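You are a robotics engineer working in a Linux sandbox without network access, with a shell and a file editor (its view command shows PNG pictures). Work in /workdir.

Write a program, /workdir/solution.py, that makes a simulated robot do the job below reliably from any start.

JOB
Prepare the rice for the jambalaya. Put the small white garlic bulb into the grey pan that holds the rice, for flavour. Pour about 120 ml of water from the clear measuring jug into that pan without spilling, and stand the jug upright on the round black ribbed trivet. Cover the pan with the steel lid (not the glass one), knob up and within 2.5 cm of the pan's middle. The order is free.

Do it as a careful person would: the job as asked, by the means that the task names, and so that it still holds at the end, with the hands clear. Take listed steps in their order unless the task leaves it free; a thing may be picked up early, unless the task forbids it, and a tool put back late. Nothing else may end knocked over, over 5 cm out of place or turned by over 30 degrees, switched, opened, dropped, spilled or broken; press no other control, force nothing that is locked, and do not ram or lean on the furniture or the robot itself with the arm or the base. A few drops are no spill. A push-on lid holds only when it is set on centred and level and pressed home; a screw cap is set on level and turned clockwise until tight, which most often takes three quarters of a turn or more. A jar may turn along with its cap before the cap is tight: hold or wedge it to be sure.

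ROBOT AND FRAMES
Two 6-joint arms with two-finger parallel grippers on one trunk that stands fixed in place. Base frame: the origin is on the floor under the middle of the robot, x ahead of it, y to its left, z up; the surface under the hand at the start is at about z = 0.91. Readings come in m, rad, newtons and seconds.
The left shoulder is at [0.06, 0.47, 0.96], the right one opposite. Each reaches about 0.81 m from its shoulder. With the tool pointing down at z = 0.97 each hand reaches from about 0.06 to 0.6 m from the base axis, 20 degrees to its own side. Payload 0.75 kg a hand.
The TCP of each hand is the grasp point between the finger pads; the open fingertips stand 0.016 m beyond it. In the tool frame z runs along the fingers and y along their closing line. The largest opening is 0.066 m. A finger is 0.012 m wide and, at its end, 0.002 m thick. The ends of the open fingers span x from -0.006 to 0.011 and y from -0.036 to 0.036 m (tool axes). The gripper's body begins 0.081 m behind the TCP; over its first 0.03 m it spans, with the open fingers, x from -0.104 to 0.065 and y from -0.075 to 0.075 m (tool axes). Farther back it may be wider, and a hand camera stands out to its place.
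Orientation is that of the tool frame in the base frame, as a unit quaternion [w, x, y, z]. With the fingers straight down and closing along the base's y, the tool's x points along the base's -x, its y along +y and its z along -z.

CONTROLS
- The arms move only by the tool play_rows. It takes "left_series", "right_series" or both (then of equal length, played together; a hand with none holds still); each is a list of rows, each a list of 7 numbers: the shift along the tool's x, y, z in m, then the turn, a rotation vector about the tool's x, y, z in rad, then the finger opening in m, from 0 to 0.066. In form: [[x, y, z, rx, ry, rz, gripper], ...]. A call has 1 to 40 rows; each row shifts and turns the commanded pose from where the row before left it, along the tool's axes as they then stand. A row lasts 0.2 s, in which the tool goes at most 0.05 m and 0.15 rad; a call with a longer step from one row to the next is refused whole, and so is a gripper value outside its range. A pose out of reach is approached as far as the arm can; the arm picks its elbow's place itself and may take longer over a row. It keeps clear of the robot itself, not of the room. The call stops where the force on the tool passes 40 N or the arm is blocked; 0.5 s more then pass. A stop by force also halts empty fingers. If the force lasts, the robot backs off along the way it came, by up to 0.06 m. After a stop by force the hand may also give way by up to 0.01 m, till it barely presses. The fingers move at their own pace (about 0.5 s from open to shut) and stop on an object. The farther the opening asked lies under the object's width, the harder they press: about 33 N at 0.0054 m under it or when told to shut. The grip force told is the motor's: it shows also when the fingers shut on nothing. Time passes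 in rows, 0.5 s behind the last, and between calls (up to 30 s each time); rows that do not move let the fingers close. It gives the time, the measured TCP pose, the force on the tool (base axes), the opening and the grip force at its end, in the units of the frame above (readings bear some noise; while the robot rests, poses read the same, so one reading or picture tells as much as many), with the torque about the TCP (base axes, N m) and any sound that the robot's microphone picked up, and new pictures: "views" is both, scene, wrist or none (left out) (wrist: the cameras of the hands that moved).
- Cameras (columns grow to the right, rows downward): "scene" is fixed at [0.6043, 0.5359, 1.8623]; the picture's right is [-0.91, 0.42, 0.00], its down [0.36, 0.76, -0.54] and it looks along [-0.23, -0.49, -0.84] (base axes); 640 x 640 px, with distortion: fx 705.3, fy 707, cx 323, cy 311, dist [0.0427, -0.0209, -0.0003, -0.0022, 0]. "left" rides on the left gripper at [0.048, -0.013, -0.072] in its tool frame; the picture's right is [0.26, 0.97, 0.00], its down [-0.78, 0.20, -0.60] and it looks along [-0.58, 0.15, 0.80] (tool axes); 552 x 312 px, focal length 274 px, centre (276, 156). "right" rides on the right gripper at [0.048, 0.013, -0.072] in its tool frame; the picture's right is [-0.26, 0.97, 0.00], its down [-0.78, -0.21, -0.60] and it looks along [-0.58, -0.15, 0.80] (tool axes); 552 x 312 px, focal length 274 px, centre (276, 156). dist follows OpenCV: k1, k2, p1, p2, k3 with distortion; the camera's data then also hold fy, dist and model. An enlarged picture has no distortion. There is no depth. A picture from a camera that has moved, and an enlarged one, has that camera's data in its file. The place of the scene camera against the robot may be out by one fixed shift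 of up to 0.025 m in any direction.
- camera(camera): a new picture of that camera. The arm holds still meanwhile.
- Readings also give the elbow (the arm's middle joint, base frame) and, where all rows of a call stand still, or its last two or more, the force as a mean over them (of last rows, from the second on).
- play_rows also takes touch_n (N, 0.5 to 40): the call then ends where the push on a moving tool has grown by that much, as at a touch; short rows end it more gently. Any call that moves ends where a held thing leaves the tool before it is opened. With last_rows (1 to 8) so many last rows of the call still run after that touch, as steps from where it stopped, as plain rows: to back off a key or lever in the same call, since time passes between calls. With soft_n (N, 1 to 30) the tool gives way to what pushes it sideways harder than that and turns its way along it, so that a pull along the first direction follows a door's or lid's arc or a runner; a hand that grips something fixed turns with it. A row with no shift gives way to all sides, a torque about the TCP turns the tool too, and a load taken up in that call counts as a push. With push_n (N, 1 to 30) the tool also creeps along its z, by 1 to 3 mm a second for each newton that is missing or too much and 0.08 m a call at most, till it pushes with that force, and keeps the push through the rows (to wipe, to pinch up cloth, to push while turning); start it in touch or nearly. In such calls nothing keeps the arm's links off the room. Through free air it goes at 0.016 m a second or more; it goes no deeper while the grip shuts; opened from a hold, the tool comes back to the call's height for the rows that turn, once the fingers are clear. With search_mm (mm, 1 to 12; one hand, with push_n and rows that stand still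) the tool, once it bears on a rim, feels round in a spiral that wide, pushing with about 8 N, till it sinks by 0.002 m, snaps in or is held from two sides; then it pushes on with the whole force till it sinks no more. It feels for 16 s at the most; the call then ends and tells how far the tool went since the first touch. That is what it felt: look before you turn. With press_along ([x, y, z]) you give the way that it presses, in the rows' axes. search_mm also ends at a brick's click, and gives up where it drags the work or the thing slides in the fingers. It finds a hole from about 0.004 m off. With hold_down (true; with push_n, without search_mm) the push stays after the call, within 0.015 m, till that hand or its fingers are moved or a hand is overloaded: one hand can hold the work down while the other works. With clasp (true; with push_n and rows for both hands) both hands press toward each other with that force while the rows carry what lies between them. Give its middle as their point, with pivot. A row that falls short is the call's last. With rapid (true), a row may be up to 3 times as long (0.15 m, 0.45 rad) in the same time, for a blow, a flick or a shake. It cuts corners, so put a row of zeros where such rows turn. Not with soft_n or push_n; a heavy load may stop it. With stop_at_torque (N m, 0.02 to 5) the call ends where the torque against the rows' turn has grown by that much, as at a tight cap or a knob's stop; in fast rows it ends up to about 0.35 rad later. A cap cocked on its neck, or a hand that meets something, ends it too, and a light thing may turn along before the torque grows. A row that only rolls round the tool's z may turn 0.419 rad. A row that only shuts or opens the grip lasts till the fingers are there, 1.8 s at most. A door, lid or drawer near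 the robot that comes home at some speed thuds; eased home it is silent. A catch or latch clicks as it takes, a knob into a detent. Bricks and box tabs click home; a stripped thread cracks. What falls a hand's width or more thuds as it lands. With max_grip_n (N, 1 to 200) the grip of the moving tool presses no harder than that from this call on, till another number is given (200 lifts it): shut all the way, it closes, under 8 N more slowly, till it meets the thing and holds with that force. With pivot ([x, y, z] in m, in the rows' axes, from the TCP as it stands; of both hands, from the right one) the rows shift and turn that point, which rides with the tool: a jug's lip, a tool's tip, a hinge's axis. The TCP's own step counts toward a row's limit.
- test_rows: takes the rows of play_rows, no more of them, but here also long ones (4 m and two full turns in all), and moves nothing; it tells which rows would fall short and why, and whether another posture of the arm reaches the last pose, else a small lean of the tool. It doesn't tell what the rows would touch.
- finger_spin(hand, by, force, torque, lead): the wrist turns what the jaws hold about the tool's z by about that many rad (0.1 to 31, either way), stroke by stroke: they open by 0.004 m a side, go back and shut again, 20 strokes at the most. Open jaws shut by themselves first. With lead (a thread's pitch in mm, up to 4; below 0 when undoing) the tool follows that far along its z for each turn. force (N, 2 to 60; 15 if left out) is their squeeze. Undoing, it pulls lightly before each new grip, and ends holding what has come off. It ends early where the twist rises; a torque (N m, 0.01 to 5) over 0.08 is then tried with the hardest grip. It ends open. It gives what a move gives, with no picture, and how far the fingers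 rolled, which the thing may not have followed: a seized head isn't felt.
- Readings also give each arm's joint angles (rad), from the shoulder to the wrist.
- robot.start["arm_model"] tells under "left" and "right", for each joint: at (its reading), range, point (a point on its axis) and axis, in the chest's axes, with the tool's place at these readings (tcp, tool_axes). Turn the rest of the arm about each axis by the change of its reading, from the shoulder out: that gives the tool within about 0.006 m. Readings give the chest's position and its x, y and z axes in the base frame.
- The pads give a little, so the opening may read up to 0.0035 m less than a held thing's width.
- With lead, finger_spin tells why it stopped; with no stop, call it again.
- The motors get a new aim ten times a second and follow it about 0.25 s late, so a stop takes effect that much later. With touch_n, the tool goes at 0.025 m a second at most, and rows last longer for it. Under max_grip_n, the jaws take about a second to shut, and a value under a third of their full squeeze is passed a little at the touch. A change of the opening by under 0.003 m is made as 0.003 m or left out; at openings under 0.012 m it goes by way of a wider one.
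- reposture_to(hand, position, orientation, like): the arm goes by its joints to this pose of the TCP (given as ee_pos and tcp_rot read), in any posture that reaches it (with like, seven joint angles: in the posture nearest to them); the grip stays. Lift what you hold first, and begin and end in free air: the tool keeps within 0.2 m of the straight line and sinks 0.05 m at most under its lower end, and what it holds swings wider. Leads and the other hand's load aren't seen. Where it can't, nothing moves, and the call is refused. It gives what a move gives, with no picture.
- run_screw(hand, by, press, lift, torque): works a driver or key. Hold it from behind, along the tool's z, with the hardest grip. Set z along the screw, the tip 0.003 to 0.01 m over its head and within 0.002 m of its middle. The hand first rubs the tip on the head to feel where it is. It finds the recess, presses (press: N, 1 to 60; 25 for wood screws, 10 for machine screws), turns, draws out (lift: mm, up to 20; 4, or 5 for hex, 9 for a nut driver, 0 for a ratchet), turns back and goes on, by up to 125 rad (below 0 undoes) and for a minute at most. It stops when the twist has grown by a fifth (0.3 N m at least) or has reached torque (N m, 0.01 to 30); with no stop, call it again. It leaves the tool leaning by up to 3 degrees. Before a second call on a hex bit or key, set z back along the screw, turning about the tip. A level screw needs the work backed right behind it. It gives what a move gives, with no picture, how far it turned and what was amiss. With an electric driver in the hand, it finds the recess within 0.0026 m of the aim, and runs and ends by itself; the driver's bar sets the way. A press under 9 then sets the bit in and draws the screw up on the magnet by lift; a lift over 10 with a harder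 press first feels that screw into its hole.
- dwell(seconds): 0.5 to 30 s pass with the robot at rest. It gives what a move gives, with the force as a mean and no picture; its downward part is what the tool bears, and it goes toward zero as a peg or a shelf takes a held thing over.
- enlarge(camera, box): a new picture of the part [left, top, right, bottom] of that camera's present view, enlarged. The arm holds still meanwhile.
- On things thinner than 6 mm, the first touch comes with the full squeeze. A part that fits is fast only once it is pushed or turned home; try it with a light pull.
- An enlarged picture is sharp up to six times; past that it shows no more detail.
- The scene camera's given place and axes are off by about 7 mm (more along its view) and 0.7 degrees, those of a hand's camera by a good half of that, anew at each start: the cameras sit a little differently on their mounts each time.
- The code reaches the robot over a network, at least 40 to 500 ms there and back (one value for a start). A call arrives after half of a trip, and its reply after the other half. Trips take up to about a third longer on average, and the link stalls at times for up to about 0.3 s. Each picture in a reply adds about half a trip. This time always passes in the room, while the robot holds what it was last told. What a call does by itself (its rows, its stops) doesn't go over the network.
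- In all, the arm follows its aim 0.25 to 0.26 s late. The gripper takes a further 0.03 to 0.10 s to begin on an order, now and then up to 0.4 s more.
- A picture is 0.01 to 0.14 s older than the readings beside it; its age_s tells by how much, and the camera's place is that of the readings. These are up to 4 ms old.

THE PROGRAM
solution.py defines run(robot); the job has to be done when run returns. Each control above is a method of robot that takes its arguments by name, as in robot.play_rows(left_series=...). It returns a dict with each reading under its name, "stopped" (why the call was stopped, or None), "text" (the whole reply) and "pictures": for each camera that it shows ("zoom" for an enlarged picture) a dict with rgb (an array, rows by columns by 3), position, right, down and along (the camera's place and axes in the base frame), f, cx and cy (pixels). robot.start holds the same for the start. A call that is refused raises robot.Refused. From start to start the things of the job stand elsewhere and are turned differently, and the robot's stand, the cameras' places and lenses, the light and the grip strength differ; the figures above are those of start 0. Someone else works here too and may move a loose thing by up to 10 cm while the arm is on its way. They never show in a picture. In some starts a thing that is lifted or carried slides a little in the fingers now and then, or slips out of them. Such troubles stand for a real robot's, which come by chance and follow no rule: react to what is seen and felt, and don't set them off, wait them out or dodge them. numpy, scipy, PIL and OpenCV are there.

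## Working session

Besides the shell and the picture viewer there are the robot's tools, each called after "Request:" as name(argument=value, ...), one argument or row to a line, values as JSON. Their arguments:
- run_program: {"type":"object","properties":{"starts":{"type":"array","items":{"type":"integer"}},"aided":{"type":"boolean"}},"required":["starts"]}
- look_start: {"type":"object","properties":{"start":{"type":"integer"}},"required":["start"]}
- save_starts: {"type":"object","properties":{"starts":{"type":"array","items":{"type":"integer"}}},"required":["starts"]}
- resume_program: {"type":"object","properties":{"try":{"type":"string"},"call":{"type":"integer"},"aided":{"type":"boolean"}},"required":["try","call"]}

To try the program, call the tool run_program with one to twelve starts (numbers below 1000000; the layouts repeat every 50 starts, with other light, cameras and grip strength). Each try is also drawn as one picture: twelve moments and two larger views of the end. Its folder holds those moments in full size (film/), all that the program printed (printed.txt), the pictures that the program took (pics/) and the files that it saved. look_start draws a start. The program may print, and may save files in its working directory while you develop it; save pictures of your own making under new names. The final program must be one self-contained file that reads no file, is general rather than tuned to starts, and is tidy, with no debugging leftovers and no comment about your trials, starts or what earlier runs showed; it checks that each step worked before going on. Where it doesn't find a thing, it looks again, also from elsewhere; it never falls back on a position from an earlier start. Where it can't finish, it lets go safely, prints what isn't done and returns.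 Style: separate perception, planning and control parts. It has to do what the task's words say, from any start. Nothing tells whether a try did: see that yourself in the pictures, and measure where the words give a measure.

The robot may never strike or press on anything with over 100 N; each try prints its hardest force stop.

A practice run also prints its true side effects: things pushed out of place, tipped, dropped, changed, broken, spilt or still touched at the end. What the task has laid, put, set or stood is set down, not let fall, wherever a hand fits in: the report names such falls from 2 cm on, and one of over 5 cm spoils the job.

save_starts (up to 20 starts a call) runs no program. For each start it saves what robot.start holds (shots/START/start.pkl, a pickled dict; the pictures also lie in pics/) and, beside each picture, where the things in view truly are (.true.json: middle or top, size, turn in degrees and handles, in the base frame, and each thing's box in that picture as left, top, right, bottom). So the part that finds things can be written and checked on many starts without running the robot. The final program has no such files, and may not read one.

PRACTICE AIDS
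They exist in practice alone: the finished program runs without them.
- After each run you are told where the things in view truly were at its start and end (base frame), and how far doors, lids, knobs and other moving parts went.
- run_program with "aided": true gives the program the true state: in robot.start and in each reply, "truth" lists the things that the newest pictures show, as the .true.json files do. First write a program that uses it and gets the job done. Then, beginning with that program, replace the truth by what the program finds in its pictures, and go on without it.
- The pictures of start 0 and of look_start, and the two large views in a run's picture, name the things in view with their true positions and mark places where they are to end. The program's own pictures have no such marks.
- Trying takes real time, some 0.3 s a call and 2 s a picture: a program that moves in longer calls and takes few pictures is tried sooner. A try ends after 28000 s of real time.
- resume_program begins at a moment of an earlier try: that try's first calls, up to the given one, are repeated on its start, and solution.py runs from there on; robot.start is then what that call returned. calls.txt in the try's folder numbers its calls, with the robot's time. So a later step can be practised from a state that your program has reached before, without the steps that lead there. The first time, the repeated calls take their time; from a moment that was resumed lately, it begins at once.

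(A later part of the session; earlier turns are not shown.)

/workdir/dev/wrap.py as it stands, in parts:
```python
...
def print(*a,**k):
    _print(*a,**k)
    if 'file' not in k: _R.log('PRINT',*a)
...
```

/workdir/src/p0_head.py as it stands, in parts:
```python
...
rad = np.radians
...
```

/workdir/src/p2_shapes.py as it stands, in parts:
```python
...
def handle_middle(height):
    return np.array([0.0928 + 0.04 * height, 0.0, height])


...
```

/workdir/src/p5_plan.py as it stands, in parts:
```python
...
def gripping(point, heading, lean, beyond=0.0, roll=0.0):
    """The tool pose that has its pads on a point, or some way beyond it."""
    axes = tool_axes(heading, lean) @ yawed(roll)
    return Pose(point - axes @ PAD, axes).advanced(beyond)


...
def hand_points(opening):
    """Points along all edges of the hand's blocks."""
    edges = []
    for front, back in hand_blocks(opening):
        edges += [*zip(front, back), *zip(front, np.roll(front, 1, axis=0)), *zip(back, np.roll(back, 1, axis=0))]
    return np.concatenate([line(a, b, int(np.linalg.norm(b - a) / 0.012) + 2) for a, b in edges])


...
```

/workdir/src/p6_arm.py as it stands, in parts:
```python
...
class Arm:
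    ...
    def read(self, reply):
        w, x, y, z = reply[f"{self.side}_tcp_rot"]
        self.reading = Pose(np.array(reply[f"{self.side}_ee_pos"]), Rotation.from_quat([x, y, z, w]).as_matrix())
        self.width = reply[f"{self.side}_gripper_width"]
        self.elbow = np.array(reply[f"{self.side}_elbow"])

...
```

View /workdir/pics/a.png

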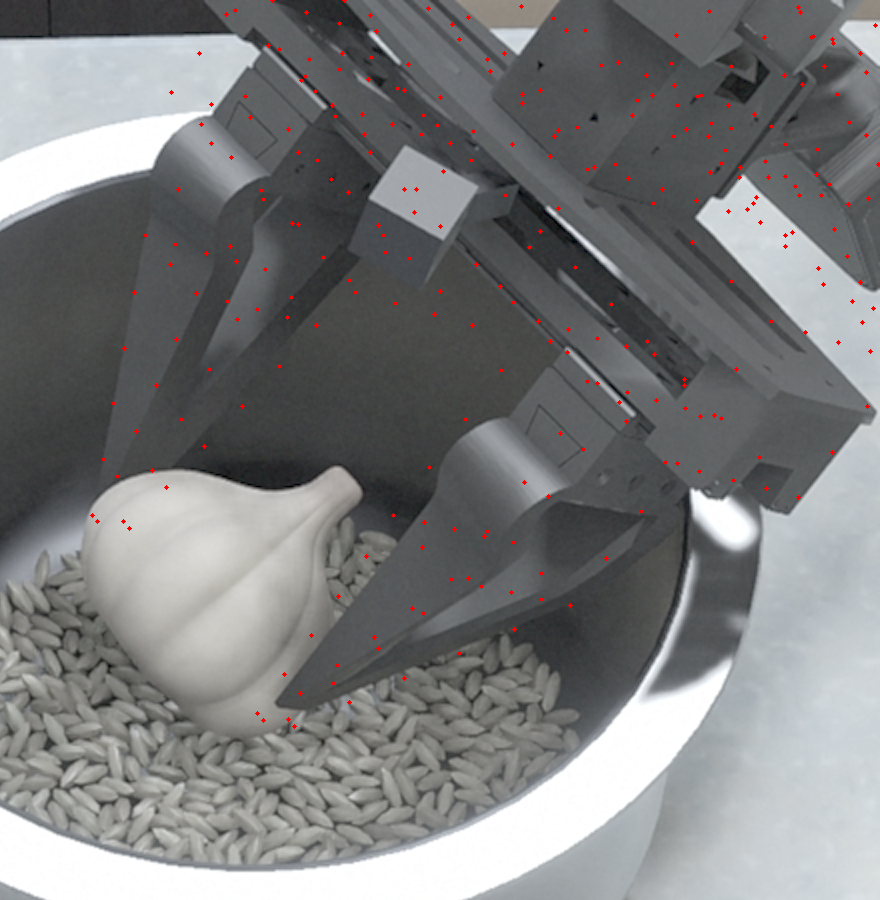

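```bash
cd /workdir
cat > dev/t.py <<'EOF'
exec(open('/workdir/dev/lib.py').read())
P=hand_points(0.031); body=P[P[:,2]<-0.07]; fing=P[P[:,2]>=-0.07]
def gap(pts):
    r=np.hypot(pts[:,0],pts[:,1]); R=0.0508+0.0673*np.minimum(pts[:,2],0.145); b=r-R; a=pts[:,2]-0.145
    return (np.hypot(np.maximum(b,0),np.maximum(a,0))+np.minimum(np.maximum(a,b),0)).min()
for h in (0.09,0.10):
  print('h',h)
  for swing in (-7,0,7,14,20):
    print(swing,[ (lean,)+tuple(int(1000*gap(gripping(handle_middle(h),np.pi/2+rad(swing),rad(lean),0.006)(q))) for q in (body,fing))+(int(1000*gripping(handle_middle(h),np.pi/2+rad(swing),rad(lean),0.006)(body)[:,2].min()),) for lean in (50,57,63,69,76,83)])
EOF
python3 dev/t.py
```

```text
h 0.09
-7 [(50, -4, -3, 86), (57, -6, -2, 75), (63, -7, -2, 66), (69, -4, -2, 56), (76, 0, -1, 46), (83, 3, 0, 36)]
0 [(50, 0, -1, 86), (57, -1, 0, 75), (63, 1, 0, 66), (69, 4, 1, 56), (76, 10, 2, 46), (83, 15, 4, 36)]
7 [(50, 5, 0, 86), (57, 7, 2, 75), (63, 9, 3, 66), (69, 15, 5, 56), (76, 21, 7, 46), (83, 26, 8, 36)]
14 [(50, 14, 3, 86), (57, 15, 5, 75), (63, 20, 7, 66), (69, 26, 9, 56), (76, 32, 10, 46), (83, 37, 11, 36)]
20 [(50, 19, 6, 86), (57, 24, 8, 75), (63, 29, 10, 66), (69, 35, 11, 56), (76, 41, 12, 46), (83, 46, 13, 36)]
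h 0.1
-7 [(50, -2, -3, 96), (57, -1, -3, 85), (63, -2, -2, 76), (69, -2, -2, 66), (76, -1, -1, 56), (83, 3, 0, 46)]
0 [(50, 5, -1, 96), (57, 4, -1, 85), (63, 4, 0, 76), (69, 6, 0, 66), (76, 9, 2, 56), (83, 14, 3, 46)]
7 [(50, 11, 0, 96), (57, 12, 1, 85), (63, 14, 3, 76), (69, 16, 4, 66), (76, 20, 6, 56), (83, 26, 8, 46)]
14 [(50, 19, 2, 96), (57, 21, 5, 85), (63, 23, 7, 76), (69, 26, 8, 66), (76, 31, 10, 56), (83, 36, 11, 46)]
20 [(50, 26, 5, 96), (57, 28, 8, 85), (63, 31, 10, 76), (69, 35, 11, 66), (76, 40, 12, 56), (83, 45, 12, 46)]
```

```bash
cd /workdir; ls; ls src dev runs; wc -l src/*; cat build.sh
```

```text
build.sh
dev
pics
runs
shots
solution.py
src
start0
tab.py
tab2.py
dev:
base0.py
cap.py
e1.py
e2.py
e3.py
e4.py
e5.py
e6.py
e7.py
e8.py
ed.py
fing.py
fing2.py
fits.py
forces.py
hand.py
jugfit.py
lag.py
lay.py
lib.py
mont.py
nopour.py
objfit.py
plan.py
pnp.py
t.py
wide.py
wrap.py

runs:
004_start0
005_start0
006_start51
007_start10
007_start2
007_start24
007_start33
007_start6
007_start7
008_start54
009_start4
010_start4
011_start3
011_start9
012_start21
012_start3
013_start0
013_start15
013_start27
013_start7
014_start0
014_start15
014_start27
014_start7
015_start0
015_start15
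015_start27
015_start7

src:
p0_head.py
p1_engine.py
p2_shapes.py
p3_find.py
p4_world.py
p5_plan.py
p6_arm.py
p7_job.py
  105 src/p0_head.py
  205 src/p1_engine.py
  160 src/p2_shapes.py
  189 src/p3_find.py
  134 src/p4_world.py
  338 src/p5_plan.py
  143 src/p6_arm.py
  285 src/p7_job.py
 1559 total
#!/bin/sh
# build.sh            -> final solution.py ; build.sh dev [extra files] -> with logging wrapper
cd /workdir
if [ "$1" = dev ]; then shift; cat src/p*.py dev/wrap.py "$@" > solution.py; else cat src/p*.py > solution.py; fi
python3 -c "import ast;ast.parse(open('/workdir/solution.py').read())"
```

```bash
cd /workdir; cat src/p0_head.py src/p1_engine.py
```

```text
"""Prepare the rice: water and garlic into the pan, jug onto the trivet, steel lid on the pan.

The file has four parts: perception (outline models fitted to pictures), planning (arm
kinematics and choice of poses), control (motion of one arm) and the job itself.
Lengths are in metres, angles in radians and volumes in millilitres.
"""
from dataclasses import dataclass
from functools import cached_property, lru_cache

import cv2
import numpy as np
from scipy.spatial.transform import Rotation

COUNTER = 0.91
UP = np.array([0.0, 0.0, 1.0])
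rad = np.radians


class Trouble(Exception):
    """The job cannot be carried on."""


class Setback(Trouble):
    """A step went wrong in a way that another attempt may mend."""


def unit(vector):
    return np.asarray(vector, float) / np.linalg.norm(vector)


def turn(rotvec):
    return cv2.Rodrigues(np.asarray(rotvec, float))[0]


def rotvec_of(rotation):
    return Rotation.from_matrix(rotation).as_rotvec()


def yawed(angle):
    return turn(UP * angle)


def level_direction(angle):
    return np.array([np.cos(angle), np.sin(angle), 0.0])


def bearing(vector):
    return np.arctan2(vector[1], vector[0])


def wrapped(angle):
    return (angle + np.pi) % (2 * np.pi) - np.pi


def righting(rotation):
    """The least turn that stands a frame's z upright."""
    axis = np.cross(rotation[:, 2], UP)
    return turn(axis * np.arccos(np.clip(rotation[2, 2], -1, 1)) / max(np.linalg.norm(axis), 1e-9))


def level_distance(a, b):
    return np.hypot(a[0] - b[0], a[1] - b[1])


@dataclass(frozen=True)
class Pose:
    """A place and an orientation; calling it takes points from its frame to the outer one."""
    at: np.ndarray
    axes: np.ndarray

    def __call__(self, points):
        return np.asarray(points) @ self.axes.T + self.at

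    def __matmul__(self, other):
        return Pose(self(other.at), self.axes @ other.axes)

    def inverse(self):
        return Pose(-self.axes.T @ self.at, self.axes.T)

    def shifted(self, shift):
        return Pose(self.at + shift, self.axes)

    def advanced(self, distance):
        return self.shifted(self.axes[:, 2] * distance)

    def turned(self, rotation, pivot):
        return Pose(pivot + rotation @ (self.at - pivot), rotation @ self.axes)

    def towards(self, other, share):
        swing = rotvec_of(other.axes @ self.axes.T)
        return Pose(self.at + share * (other.at - self.at), turn(share * swing) @ self.axes)

    def gap_to(self, other):
        """Distance and angle to another pose."""
        return np.linalg.norm(other.at - self.at), np.linalg.norm(rotvec_of(other.axes @ self.axes.T))

    @property
    def yaw(self):
        return bearing(self.axes[:, 0])

    @property
    def tilt(self):
        return np.arccos(np.clip(self.axes[2, 2], -1, 1))


# ======================================================================================
# Perception: pictures and outline fitting
# ======================================================================================

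GROUP = 4  # neighbouring outline points that are judged together


class View:
    """One picture, with the camera that took it."""

    def __init__(self, picture, camera=None):
        self.rgb = picture["rgb"].astype(np.float32)
        self.height, self.width = self.rgb.shape[:2]
        self.camera = camera or self.reported_camera(picture)
        self.focal = np.array([picture["f"], picture.get("fy", picture["f"])])
        self.centre = np.array([picture["cx"], picture["cy"]]) - 0.5
        self.distortion = picture.get("dist")
        self.usable = np.zeros((self.height, self.width), np.float32)
        self.usable[3:-3, 3:-3] = 1
        grey = self.rgb.mean(axis=2)
        red, green, blue = np.moveaxis(self.rgb, 2, 0)
        self.layers = {"light": np.log(grey + 25),
                       "teal": (0.75 * green + 0.25 * blue - red) / (grey + 40),
                       "warm": (red - blue) / (grey + 40)}
        self.slopes = {}

    @staticmethod
    def reported_camera(picture):
        axes = np.column_stack([picture["right"], picture["down"], picture["along"]])
        return Pose(np.array(picture["position"], float), Rotation.from_matrix(axes).as_matrix())

    def project(self, points):
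        local = (points - self.camera.at) @ self.camera.axes
        flat = local[..., :2] / np.maximum(local[..., 2:], 1e-3)
        if self.distortion is not None:
            k1, k2, p1, p2, k3 = self.distortion
            x, y = np.moveaxis(np.clip(flat, -1.2, 1.2), -1, 0)
            r2 = x * x + y * y
            gain = r2 * (k1 + r2 * (k2 + r2 * k3))
            flat = flat + np.stack([x * gain + 2 * p1 * x * y + p2 * (r2 + 2 * x * x),
                                    y * gain + 2 * p2 * x * y + p1 * (r2 + 2 * y * y)], axis=-1)
        return flat * self.focal + self.centre

    def place_of(self, pixel, height):
        """Where the ray through a pixel passes a height."""
        ray = self.camera.axes @ [*((pixel - self.centre) / self.focal), 1.0]
        return self.camera.at + ray * (height - self.camera.at[2]) / min(ray[2], -1e-3)

    def pixels_per_metre(self, point):
        return self.focal[0] / max((point - self.camera.at) @ self.camera.axes[:, 2], 0.02)

    @staticmethod
    def sample(image, pixels):
        rows = pixels.reshape(-1, pixels.shape[-2], 2).astype(np.float32)
        parts = [cv2.remap(image, rows[i:i + 30000], None, cv2.INTER_LINEAR) for i in range(0, len(rows), 30000)]
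        return np.concatenate(parts).reshape(pixels.shape[:-1] + image.shape[2:])

    def shows(self, pixels):
        return self.sample(self.usable, pixels) > 0.99

    def frames(self, points, margin):
        """Which points lie in the picture or within a margin around it."""
        pixels, size = self.project(points), np.array([self.width, self.height])
        return (np.abs(pixels - size / 2) < size / 2 + margin).all(axis=-1)

    def hide(self, points):
        """Ignore the part of the picture that a convex body covers."""
        ahead = points[(points - self.camera.at) @ self.camera.axes[:, 2] > 0.01]
        if len(ahead) > 2:
            hull = cv2.convexHull(np.clip(self.project(ahead), -5000, 5000).round().astype(np.int32))
            cv2.fillConvexPoly(self.usable, hull, 0)
            cv2.polylines(self.usable, [hull], True, 0, 7)

    def slope(self, layer, blur, pixels, normals):
        """First and second derivative of a layer across an outline, in units of the blur."""
        if (layer, blur) not in self.slopes:
            smooth = cv2.GaussianBlur(self.layers[layer], (0, 0), blur)
            dy, dx = np.gradient(smooth)
            xx = cv2.Sobel(smooth, -1, 2, 0, ksize=1)
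            yy = cv2.Sobel(smooth, -1, 0, 2, ksize=1)
            self.slopes[layer, blur] = (np.dstack([dx, dy]) * (2.5 * blur),
                                        np.dstack([xx, np.gradient(dx, axis=0), yy]) * (2.5 * blur ** 2))
        first, second = (self.sample(image, pixels) for image in self.slopes[layer, blur])
        nx, ny = normals[..., 0], normals[..., 1]
        return (first[..., 0] * nx + first[..., 1] * ny,
                second[..., 0] * nx * nx + 2 * second[..., 1] * nx * ny + second[..., 2] * ny * ny)

    def contrast(self, kind, blur, pixels, normals, pool=lambda values: values):
        """How well the picture shows an edge of this kind; 1 is just distinct."""
        step, bend = map(pool, self.slope("light", blur, pixels, normals))
        if kind == "dark inside":
            return np.maximum(step, 0) / 0.2
        if kind == "step":
            return np.abs(step) / 0.06
        if kind == "glint":
            return np.maximum(-bend, 0) / 0.03
        if kind == "glass":
            return np.hypot(step, bend) / 0.03
        if kind == "water":
            fading = -pool(self.slope("teal", blur, pixels, normals)[0])
            return np.maximum(fading / 0.02 + np.minimum(np.abs(step), 0.15) / 0.15, 0)
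        fading = -pool(self.slope("warm", blur, pixels, normals)[0])
        return np.maximum(fading / 0.03 + np.minimum(np.abs(step), 0.3) / 0.2, 0)


def clarity(contrast):
    return contrast ** 2 / (1 + contrast ** 2)


def outward(pixels):
    """Normals of a pictured curve; they point out of a circle that runs anticlockwise seen from above."""
    tangent = np.gradient(pixels, axis=-2)
    tangent /= np.linalg.norm(tangent, axis=-1, keepdims=True) + 1e-9
    return np.stack([-tangent[..., 1], tangent[..., 0]], axis=-1)


def match(view, curves, shifts, blur, stride=GROUP):
    """Mean clarity of an outline, given as (kind, points) pairs, at each of many shifts."""
    total, shown, count = 0, 0, 0
    for kind, points in curves:
        pixels = view.project(points[::stride].astype(np.float32) + shifts[:, None].astype(np.float32))
        visible = view.shows(pixels)
        total = total + (clarity(view.contrast(kind, blur, pixels, outward(pixels))) * visible).sum(axis=1)
        shown = shown + visible.sum(axis=1)
        count += pixels.shape[1]
    return total / np.maximum(shown, 0.6 * count)


def peaks(shifts, scores, apart, count):
    """The best shifts that lie apart from each other."""
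    scores, found = scores.copy(), []
    for _ in range(min(count, len(scores))):
        best = np.argmax(scores)
        if scores[best] > 0:
            found.append(shifts[best])
        scores[np.linalg.norm(shifts - shifts[best], axis=1) < apart] = 0
    return found


def nearest_edges(view, kind, pixels, normals, reach, blur):
    """For each group of outline points: how far across it the best edge lies, and its clarity."""
    across = np.arange(-np.ceil(2 * reach + 1), np.ceil(2 * reach + 1) + 0.1, 0.5 * blur)
    probes = pixels[:, None] + normals[:, None] * across[:, None]

    def pool(values):
        return values.reshape(-1, GROUP, len(across)).mean(axis=1)

    contrast = view.contrast(kind, blur, probes, normals[:, None], pool)
    visible = pool(view.shows(probes)) == 1
    left, middle, right = contrast[:, :-2], contrast[:, 1:-1], contrast[:, 2:]
    summit = (middle > left) & (middle >= right) & visible[:, 1:-1]
    merit = summit * middle / (2 + middle) * np.exp(-0.5 * (across[1:-1] / reach) ** 2)
    chosen = np.arange(len(merit)), merit.argmax(axis=1)
    left, middle, right = left[chosen], middle[chosen], right[chosen]
    fine = np.clip(0.5 * (right - left) / np.maximum(2 * middle - left - right, 1e-9), -0.5, 0.5)
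    in_sight = visible[:, len(across) // 2]
    return across[1:-1][chosen[1]] + fine * 0.5 * blur, clarity(middle) * summit[chosen] * in_sight, in_sight


@dataclass
class Sighting:
    pose: Pose
    support: float  # the share of the visible outline that lies on clear edges
    shown: float  # the share of the outline that is in the picture
    doubt: np.ndarray  # standard deviations of the shift and of the turn

    @property
    def merit(self):
        return self.support * min(1.0, self.shown / 0.6)

    def beats(self, least):
        """Whether the support is enough; the less is shown, the more it takes."""
        return self.shown > 0.15 and self.support > least + 0.3 * max(0.6 - self.shown, 0)


def fit_outline(view, curves, pose, spread, reach, slack=1.0):
    """Shift and turn a rigid outline, given in its own frame, until it lies on edges of the picture.

    spread tells how far it is expected from pose (three shifts, three turns), reach how many
    pixels off it may begin, and slack how many it may stay off for want of a perfect model.
    """
    points = np.concatenate([curve for _, curve in curves])
    ends = np.cumsum([len(curve) for _, curve in curves])[:-1]
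    pivot, spread, offset = pose(points.mean(axis=0)), np.asarray(spread, float), np.zeros(6)

    def placed(offset):
        return pose.turned(turn(offset[3:] * spread[3:]), pivot).shifted(offset[:3] * spread[:3])

    for width in [*np.geomspace(max(reach, 1.5 * slack), 1.5 * slack, 6), 1.5 * slack]:
        pixels = view.project(placed(offset)(points))
        parts = np.split(pixels, ends)
        normals = [outward(part) for part in parts]
        edges = [nearest_edges(view, kind, part, normal, width, 2.0 if width > 4 else 1.0)
                 for (kind, _), part, normal in zip(curves, parts, normals)]
        gaps, weights, seen = (np.concatenate(part) for part in zip(*edges))
        moves = np.stack([view.project(placed(offset + 0.01 * axis)(points)) - pixels for axis in np.eye(6)])
        jacobian = (moves * np.concatenate(normals)).sum(axis=2).reshape(6, -1, GROUP).mean(axis=2).T / 0.01
        step, noise = np.zeros(6), 0.6 * width
        for _ in range(5):
            trust = weights / (1 + ((gaps - jacobian @ step) / noise) ** 2) ** 2 / noise ** 2
            information = jacobian.T @ (jacobian * trust[:, None]) + np.eye(6)
            step = np.linalg.solve(information, jacobian.T @ (trust * gaps) - offset)
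        offset += step
    support = (weights * (np.abs(gaps) < 1.5 * slack)).sum() / max(seen.sum(), 1)
    return Sighting(placed(offset), support, seen.mean(), np.sqrt(np.diag(np.linalg.inv(information))) * spread)
```

```bash
cd /workdir; cat src/p2_shapes.py
```

```text
# ======================================================================================
# Perception: the things of the job
# ======================================================================================
# Each outline is given in the thing's own frame (origin under its middle, z up) as seen
# from an eye in that frame. The jug's x points from its axis to its handle.

PAN_HEIGHT, PAN_MOUTH, PAN_FLANGE, PAN_FLOOR = 0.104, 0.0828, 0.0965, 0.007
LID_RADIUS, LID_EDGE, KNOB_RADIUS, KNOB_MIDDLE = 0.091, 0.0088, 0.0186, 0.049
TRIVET_RADIUS, TRIVET_HEIGHT = 0.09, 0.018
GARLIC_RADIUS, GARLIC_WAIST = 0.0268, 0.018
JUG_HEIGHT, JUG_FLOOR = 0.1445, 0.002
JUG_LIP = np.array([-0.071, 0.0, JUG_HEIGHT])
JUG_MARKS = np.array([JUG_FLOOR, 0.0186, 0.0348, 0.0506, 0.0656, 0.0798, 0.0938, 0.1073, 0.1203])
ML_PER_MARK = 125


def circle(radius, height, count=192, middle=np.pi, span=2 * np.pi):
    angles = middle + span * ((np.arange(count) + 0.5) / count - 0.5)
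    return np.column_stack([radius * np.cos(angles), radius * np.sin(angles), np.full(count, height)])


def line(a, b, count):
    return np.linspace(np.asarray(a, float), np.asarray(b, float), count)


def flanks(kind, eye, heights, radii):
    """The two side edges of a body of revolution."""
    slope = np.gradient(radii, heights)
    half = np.arccos(np.clip((radii + slope * (eye[2] - heights)) / np.hypot(eye[0], eye[1]), -1, 1))
    edges = []
    for side in (1, -1):
        angles = bearing(eye) + side * half
        edges.append((kind, np.column_stack([radii * np.cos(angles), radii * np.sin(angles), heights])[::side]))
    return edges


def steepness(eye, height):
    return np.arctan2(eye[2] - height, np.hypot(eye[0], eye[1]))


def pan_outline(eye):
    curves = [("dark inside", circle(PAN_MOUTH, PAN_HEIGHT)), ("step", circle(PAN_FLANGE, PAN_HEIGHT, 128))]
    if steepness(eye, 0.03) < rad(62):
        curves.append(("step", circle(0.084, 0.0303, 48, bearing(eye), 1.8)))
    return curves


def knob_outline(eye):
    near = bearing(eye)
    curves = [("dark inside", circle(KNOB_RADIUS, 0.0525, 48, near + np.pi, np.pi))]
    if steepness(eye, 0.04) > rad(68):
        return curves + [("dark inside", circle(KNOB_RADIUS, 0.0452, 48, near, np.pi))]
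    curves += [("dark inside", circle(KNOB_RADIUS, 0.0452, 16, near + side * 1.1, 0.9)) for side in (1, -1)]
    if steepness(eye, 0.04) < rad(42):
        curves += flanks("dark inside", eye, np.linspace(0.026, 0.031, 8), np.full(8, 0.0104))
    return curves


def lid_outline(eye):
    return [("step", circle(LID_RADIUS, LID_EDGE))] + knob_outline(eye)


def trivet_outline(eye):
    return [("dark inside", circle(TRIVET_RADIUS, 0.0155, 96, bearing(eye) + np.pi, np.pi)),
            ("dark inside", circle(TRIVET_RADIUS, 0.0114, 96, bearing(eye), np.pi))]


def garlic_outline(eye):
    """The edge of a squat ellipsoid, without the part where the stem sticks out."""
    size = np.array([GARLIC_RADIUS, GARLIC_RADIUS, GARLIC_WAIST + 0.001])
    sight = (eye - UP * GARLIC_WAIST) / size
    inset = 1 / max(np.linalg.norm(sight), 1.5)
    across = unit(np.cross(UP, sight + [1e-6, 0, 0]))
    axes = np.column_stack([across, np.cross(unit(sight), across), unit(sight)])
    span = 2 * np.pi - (0.9 if steepness(eye, GARLIC_WAIST) < rad(55) else 0)
    ring = circle(np.sqrt(1 - inset ** 2), inset, 96, -np.pi / 2, span)
    return [("warm", ring @ axes.T * size + UP * GARLIC_WAIST)]


def handle_middle(height):
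    return np.array([0.0928 + 0.04 * height, 0.0, height])


def jug_rim():
    rim = circle(1.0, JUG_HEIGHT, 224)
    rim[:, :2] *= (0.0592 + 0.0117 * np.exp(-(np.arctan2(rim[:, 1], -rim[:, 0]) / 0.3) ** 2))[:, None]
    return rim


def jug_body(eye):
    heights = np.linspace(0.012, 0.11, 48)
    return flanks("glass", eye, heights, 0.0508 + 0.0673 * heights) + [
        ("glass", circle(0.051, -0.0005, 48, bearing(eye), 2.0))]


def jug_handle(eye):
    across = np.cross(UP, unit((eye - handle_middle(0.08)) * [1, 1, 0]))
    size = np.array([0.0063, 0.0104, 0.0])
    edge = size ** 2 * across / np.linalg.norm(size * across)
    return [("glass", line(handle_middle(0.04), handle_middle(0.115), 40) + side * edge) for side in (1, -1)]


def jug_outline(eye):
    return [("glint", jug_rim())] + jug_body(eye) + jug_handle(eye)


def jug_without_heading(eye):
    return [("glint", circle(0.0592, JUG_HEIGHT))] + jug_body(eye)


def water_edge(level, up=UP):
    """Where a water surface with this upward direction meets the jug's wall."""
    ring = circle(1.0, 0.0)
    dip = -(ring @ up) / up[2]
    radii = (0.0483 + 0.0673 * level) / (1 - 0.0673 * dip)
    return ring * radii[:, None] + UP * (level + radii * dip)[:, None]


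def volume_at(level):
    return np.interp(level, JUG_MARKS, ML_PER_MARK * np.arange(len(JUG_MARKS)))


def level_of(volume):
    return np.interp(volume, ML_PER_MARK * np.arange(len(JUG_MARKS)), JUG_MARKS)


def finger_corners(opening, side, depth):
    """The four corners of a finger's section at this tool z."""
    back = 0.016 - depth
    inner, outer = side * (opening / 2 + 0.0004 + 0.1 * back), side * (opening / 2 + 0.0024 + 0.42 * back)
    near, far = 0.008 + 0.21 * back, -0.0016 - 0.35 * back
    return np.array([[near, outer, depth], [near, inner, depth], [far, inner, depth], [far, outer, depth]])


def finger_outline(opening):
    curves = []
    for side in (1, -1):
        tip, root = finger_corners(opening, side, 0.016), finger_corners(opening, side, -0.008)
        for a, b, count in [(root[0], tip[0], 48), (tip[1], tip[2], 16), (tip[2], root[2], 32)]:
            curves.append(("dark inside", line(a, b, count + 4)[2:-2][::side]))
    return curves


def hand_blocks(opening):
    """The convex parts of a hand in the tool frame, each as the four corners of two opposite faces."""
    def bar(section, half_width):
        return np.array([[[x, y, z] for x, z in section] for y in (-half_width, half_width)])

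    def box(low, high, front, back, half_width):
        return bar([(low, front), (high, front), (high, back), (low, back)], half_width)

    blocks = [box(-0.022, 0.022, -0.081, -0.113, 0.075), box(0.03, 0.065, -0.075, -0.111, 0.03),
              box(-0.033, 0.033, -0.113, -0.23, 0.033), box(-0.072, -0.033, -0.115, -0.145, 0.015),
              bar([(-0.062, -0.112), (-0.102, -0.094), (-0.113, -0.118), (-0.072, -0.137)], 0.022)]
    for side in (1, -1):
        tip, knuckle = finger_corners(opening, side, 0.016), finger_corners(opening, side, -0.035)
        blocks += [np.array([tip, knuckle]), np.array([knuckle, knuckle - [0, 0, 0.046]])]
    return blocks
```

```bash
cd /workdir; cat src/p3_find.py src/p4_world.py
```

```text
def colour_of(view, points):
    """Median colour of those points that the picture shows."""
    pixels = view.project(points)
    visible = view.shows(pixels)
    return np.median(view.sample(view.rgb, pixels)[visible], axis=0) + 1 if visible.sum() > 5 else None


def disc(radius, height):
    return np.concatenate([circle(radius * share, height, 24) for share in (0.35, 0.7, 1.0)])


def tint(view, inside, around):
    """Colour of some points as a multiple of the colour of their surroundings."""
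    inner, outer = colour_of(view, inside), colour_of(view, around)
    return np.ones(3) if inner is None or outer is None else inner / outer


def looks_like_pan(view, pose):
    return tint(view, pose(circle(0.075, PAN_HEIGHT)), pose(circle(0.09, PAN_HEIGHT))).mean() < 0.7


def looks_like_lid(view, pose):
    return tint(view, pose(disc(0.015, KNOB_MIDDLE)), pose(circle(0.05, 0.02))).mean() < 0.8


def looks_like_trivet(view, pose):
    return tint(view, pose(circle(0.086, 0.016)), pose(circle(0.115, 0.0))).mean() < 0.8


def looks_like_garlic(view, pose):
    red, green, blue = tint(view, pose(disc(0.016, 0.022)), pose(circle(0.05, 0.0)))
    return green > 0.6 and 1.02 < red / blue < 1.6 and red > 0.99 * green


def looks_like_jug(view, pose):
    return True


@dataclass(frozen=True)
class Cylinder:
    x: float
    y: float
    radius: float
    top: float
    bottom: float = 0.0
    hollow: float = -1.0  # the inner radius of a tube


@dataclass(frozen=True, eq=False)
class Shape:
    name: str
    outline: callable
    plausible: callable
    slack: float  # by how much the real outline may differ from this one
    bulk: tuple  # cylinders that enclose it, the widest first
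    headed: bool = False  # whether its outline tells which way it is turned

    @property
    def radius(self):
        return self.bulk[0].radius

    @property
    def height(self):
        return max(part.top for part in self.bulk)

    @cached_property
    def hull(self):
        return np.concatenate([circle(part.radius, z, 8 + int(200 * part.radius)) + [part.x, part.y, 0]
                               for part in self.bulk
                               for z in np.linspace(part.bottom, part.top, 2 + int((part.top - part.bottom) / 0.02))])

    def curves(self, view, pose):
        return self.outline(pose.inverse()(view.camera.at))


JUG_BULK = (Cylinder(0, 0, 0.06, JUG_HEIGHT, 0.09), Cylinder(0, 0, 0.0555, 0.075),
            Cylinder(-0.058, 0, 0.013, JUG_HEIGHT, 0.135), Cylinder(0.094, 0, 0.011, 0.137, 0.03))
JUG = Shape("jug", jug_outline, looks_like_jug, 0.0003, JUG_BULK, headed=True)
JUG_BODY = Shape("jug", jug_without_heading, looks_like_jug, 0.0003, JUG_BULK)
PAN = Shape("pan", pan_outline, looks_like_pan, 0.0007, (Cylinder(0, 0, PAN_FLANGE, PAN_HEIGHT, hollow=PAN_MOUTH),))
LID = Shape("steel lid", lid_outline, looks_like_lid, 0.0005,
            (Cylinder(0, 0, LID_RADIUS, 0.012), Cylinder(0, 0, KNOB_RADIUS, 0.054)))
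TRIVET = Shape("trivet", trivet_outline, looks_like_trivet, 0.0008, (Cylinder(0, 0, TRIVET_RADIUS, TRIVET_HEIGHT),))
GARLIC = Shape("garlic", garlic_outline, looks_like_garlic, 0.0013,
               (Cylinder(0, 0, GARLIC_RADIUS, 0.03, 0.008), Cylinder(0, 0, 0.014, 0.051)))


def rough_scores(view, shape, pose, across, vertical):
    """Shifts of the pose within a flat box, spaced to suit the picture, and how well each fits."""
    middle = pose(UP * shape.height / 2)
    ray, distance = unit(middle - view.camera.at), np.linalg.norm(middle - view.camera.at)
    scale = view.focal[0] / distance
    blur = float(np.clip(round(shape.radius * scale / 20) / 2 + 0.5, 1.5, 4.0))
    step = 1.5 * blur / scale
    side = unit(np.cross(ray, UP + [1e-3, 0, 0]))
    axes = np.array([side, np.cross(ray, side), ray])
    limits = np.array([across, across, vertical])
    steps = [step, step, min(step * distance / shape.radius, vertical / max(abs(ray[2]), 0.1))]
    ticks = [np.arange(-np.ceil(size / each), np.ceil(size / each) + 1) * each
             for size, each in zip(np.abs(axes) @ limits, steps)]
    shifts = np.stack(np.meshgrid(*ticks), axis=-1).reshape(-1, 3) @ axes
    shifts = shifts[(np.abs(shifts) <= limits).all(axis=1)]
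    shifts = shifts[view.frames(middle + shifts, shape.radius * scale)]
    if not len(shifts):
        return shifts, np.zeros(0)
    curves = [(kind, pose(points)) for kind, points in shape.curves(view, pose)]
    return shifts, match(view, curves, shifts, blur)


def likely_poses(view, shape, guesses, across, vertical, count):
    """The most promising poses in boxes around one or more guesses of the same orientation."""
    rough = [rough_scores(view, shape, guess, across, vertical) for guess in guesses]
    places = np.concatenate([guess.at + shifts for guess, (shifts, _) in zip(guesses, rough)])
    scores = np.concatenate([scores for _, scores in rough])
    return [Pose(at, guesses[0].axes) for at in peaks(places, scores, 0.4 * shape.radius, count)]


def refine(view, shape, pose, tilt, twist=1e-4, shift=(0.01, 0.01, 0.01)):
    """Fit a thing that is nearly in place; tilt and twist tell how far its orientation may be off."""
    scale = view.pixels_per_metre(pose(UP * shape.height / 2))
    slack = max(1.0, shape.slack * scale)
    spread = [*shift, tilt, tilt, twist]
    reach = 3 + shape.radius * scale * (0.04 + 0.7 * tilt)
    first = fit_outline(view, shape.curves(view, pose), pose, spread, reach, slack)
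    return fit_outline(view, shape.curves(view, first.pose), first.pose, np.multiply(spread, 0.3), 2.5, slack)


def best_of(sightings, least):
    best = max(sightings, key=lambda each: each.merit, default=None)
    return best if best and best.beats(least) else None


def locate(view, shape, guess, across, vertical, tilt, least=0.45):
    """The best sighting of a thing in a box around a guess, or None."""
    leans = [np.zeros(3)]
    if tilt > 0.04:
        leans += [tilt * level_direction(angle) for angle in rad(np.arange(0, 360, 60))]
    guesses = [guess.turned(turn(lean), guess(UP * shape.height / 2)) for lean in leans]
    shift = np.minimum([across, across, vertical], 0.02) / 2
    sightings = [refine(view, shape, pose, min(tilt, 0.04), 0.05 if shape.headed else 1e-4, shift)
                 for each in guesses for pose in likely_poses(view, shape, [each], across, vertical, 2)]
    return best_of(sightings, least)


def with_heading(view, body, least=0.45):
    """The whole jug, given its round body: spout and handle are tried all the way round."""
    poses = [body @ Pose(np.zeros(3), yawed(angle)) for angle in rad(np.arange(0, 360, 2))]
    scores = []
    for pose in poses:
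        curves = [("glint", jug_rim()[92:132])] + jug_handle(pose.inverse()(view.camera.at))
        scores.append(match(view, [(kind, pose(points)) for kind, points in curves], np.zeros((1, 3)), 1.5, 2)[0])
    headings = peaks(np.array([pose.axes[:, 0] for pose in poses]), np.array(scores), 0.15, 4)
    turned = [body @ Pose(np.zeros(3), yawed(bearing(body.axes.T @ heading))) for heading in headings]
    return best_of([refine(view, JUG, pose, 0.01, 0.04, [0.002] * 3) for pose in turned], least)


def water_in(view, jug, least, most):
    """The volume of water in a nearly upright jug, and how much its edge stands out from the other levels."""
    levels, up = np.arange(level_of(least), level_of(most), 0.0001), jug.axes.T @ UP
    pixels = view.project(jug(np.stack([water_edge(level, up) for level in levels])))
    visible = view.shows(pixels)
    edges = clarity(view.contrast("water", 1.5, pixels, outward(pixels)) / 2) * visible
    scores = edges.sum(axis=1) / np.maximum(visible.sum(axis=1), 0.5 * pixels.shape[1])
    return volume_at(levels[scores.argmax()]), scores.max() - np.median(scores)


def spice_jars(view):
    """The places of all round yellow patches the size of a jar's cap."""
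    red, green, blue = np.moveaxis(cv2.GaussianBlur(view.rgb, (0, 0), 1.0), 2, 0)
    yellow = (green > 1.5 * blue + 15) & (green > 0.66 * red) & (green < 1.05 * red) & (view.usable > 0)
    _, _, stats, middles = cv2.connectedComponentsWithStats(yellow.astype(np.uint8))
    jars = []
    for (_, _, width, height, area), middle in zip(stats[1:], middles[1:]):
        place = view.place_of(middle, COUNTER + 0.098)
        if 0.02 < np.sqrt(area) / view.pixels_per_metre(place) < 0.055 and area > 0.4 * max(width, height) ** 2:
            jars.append(place)
    return jars


def camera_mount(picture, tool, opening):
    """The hand camera's pose in the tool frame, corrected by where it shows the fingers."""
    reported = tool.inverse() @ View.reported_camera(picture)
    view, curves = View(picture, reported), finger_outline(opening)
    shifts = np.mgrid[-12:13:1.5, -12:13:1.5, -8:9:4].reshape(3, -1).T / 1000
    rough = Pose(shifts[match(view, curves, shifts, 2.0).argmax()], np.eye(3))
    fingers = fit_outline(view, curves, rough, [0.005] * 3 + [0.007] * 3, 6)
    return fingers.pose.inverse() @ reported if fingers.support > 0.5 else reported


class World:
    """Where the things stand. A thing that is in a hand has no entry."""

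    def __init__(self):
        self.poses, self.clutter = {}, []

    def __getitem__(self, shape):
        return self.poses[shape]

    @property
    def lid_seat(self):
        return self[PAN].at + UP * (PAN_HEIGHT - LID_EDGE)

    @property
    def jug_seat(self):
        return self[TRIVET].at + UP * TRIVET_HEIGHT

    def obstacles(self, besides=None):
        """Cylinders with their tops measured from the counter."""
        return self.clutter + [
            Cylinder(*pose([part.x, part.y, 0])[:2], part.radius, part.top + pose.at[2] - COUNTER, hollow=part.hollow)
            for shape, pose in self.poses.items() if shape is not besides for part in shape.bulk]

    def has_room_for(self, shape, place):
        return all(level_distance(pose.at, place) > other.radius + shape.radius - 0.025
                   for other, pose in self.poses.items() if other is not shape)

    def note_jars(self, view, radius):
        for place in spice_jars(view):
            known = any(level_distance(place, [jar.x, jar.y]) < 0.05 for jar in self.clutter)
            if not known and all(level_distance(place, pose.at) > shape.radius + 0.03 for shape, pose in self.poses.items()):
                self.clutter.append(Cylinder(place[0], place[1], radius, 0.106))

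    def hide_pan(self, view, guess):
        """Ignore the pan where it stands in front of a thing on the counter."""
        if PAN in self.poses and guess.at[2] < COUNTER + 0.03:
            pan, eye = self[PAN], view.camera.at
            if level_distance(pan.at, guess.at) > PAN_FLANGE and level_distance(pan.at, eye) < level_distance(guess.at, eye):
                view.hide(pan(PAN.hull))

    def candidates(self, view, shape, vertical, tilt):
        """Sightings of a thing anywhere on the free counter, the likeliest first."""
        for other in (PAN, LID, TRIVET):
            if other in self.poses and other is not shape:
                view.hide(self[other](other.hull))
        tiles = [Pose(np.array([x, y, COUNTER]), np.eye(3))
                 for x in (0.35, 0.55, 0.75) for y in (-0.5, -0.3, -0.1, 0.1, 0.3, 0.5)]
        poses = [pose for pose in likely_poses(view, shape, tiles, 0.1, vertical, 60)
                 if self.has_room_for(shape, pose.at) and shape.plausible(view, pose)]
        sightings = [refine(view, shape, pose, tilt) for pose in poses[:8]]
        return sorted((each for each in sightings if each.merit > 0.35), key=lambda each: -each.merit)


class SceneCamera:
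    """Finds and measures things with the fixed camera. Its frame, once levelled, is the world's."""

    def __init__(self, robot, world, arms):
        self.robot, self.world, self.arms = robot, world, arms
        self.picture = robot.start["pictures"]["scene"]
        self.correction = None

    @property
    def eye(self):
        return np.array(self.picture["position"])

    def view_of(self, picture):
        camera = View.reported_camera(picture)
        view = View(picture, self.correction @ camera if self.correction else camera)
        for arm in self.arms:
            for block in arm.blocks():
                view.hide(block)
        return view

    def overview(self):
        self.picture = self.robot.camera(camera="scene")["pictures"]["scene"]
        return self.view_of(self.picture)

    def close_up(self, point, radius):
        whole = self.view_of(self.picture)
        half = int(np.clip(radius * whole.pixels_per_metre(point), 54, min(whole.width, whole.height) // 2))
        column, row = np.clip(whole.project(point), half, [whole.width - half, whole.height - half]).astype(int).tolist()
        box = [column - half, row - half, column + half, row + half]
        return self.view_of(self.robot.enlarge(camera="scene", box=box)["pictures"]["zoom"])

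    def look_at(self, shape, guess, margin):
        view = self.close_up(guess(UP * shape.height / 2), (0.115 if shape is JUG else shape.radius) + margin)
        self.world.hide_pan(view, guess)
        return view

    def confirm(self, shape, guess):
        """Take a close look at a thing that stands at about this place and at this height.

        If it is there, enter it in the world and give its pose as seen.
        """
        view = self.look_at(shape, guess, 0.03)
        sighting = locate(view, JUG_BODY if shape is JUG else shape, guess, 0.018, 0.012, 0.02, least=0.5)
        if sighting and shape is JUG:
            sighting = with_heading(view, sighting.pose)
        if not (sighting and shape.plausible(view, sighting.pose)):
            return None
        pose, height = (sighting.pose, guess.at[2]) if self.correction else (self.level_by(sighting.pose), COUNTER)
        self.world.poses[shape] = self.on_level(pose, height)
        return pose

    def level_by(self, standing):
        """Correct the camera's pose so that a thing stands upright on the counter."""
        rotation = righting(standing.axes)
        foot = standing.at * [1, 1, 0] + UP * COUNTER
        self.correction = Pose(foot - rotation @ standing.at, rotation)
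        return self.correction @ standing

    def on_level(self, pose, height):
        """A pose stood upright, and slid along the line of sight to a height."""
        ray = pose.at - self.eye
        return Pose(pose.at + ray * (height - pose.at[2]) / ray[2], yawed(pose.yaw))

    def find(self, shape):
        """Look for a thing where it last was, then all over the picture, then all over it enlarged."""
        last = self.world.poses.pop(shape, None)
        if last and self.confirm(shape, last):
            return True
        spots = [np.array([x, y, COUNTER]) for y in (0.15, -0.15, 0.45, -0.45) for x in (0.4, 0.7)]
        if last:
            spots.sort(key=lambda spot: level_distance(spot, last.at))
        for spot in [None] + spots:
            view = self.overview() if spot is None else self.close_up(spot, 0.27)
            sought, vertical = JUG_BODY if shape is JUG else shape, 0.008 if self.correction else 0.03
            for candidate in self.world.candidates(view, sought, vertical, 0.012)[:3 if spot is None else 1]:
                height = COUNTER if self.correction else candidate.pose.at[2]
                if self.confirm(shape, self.on_level(candidate.pose, height)):
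                    return True
        return False
```

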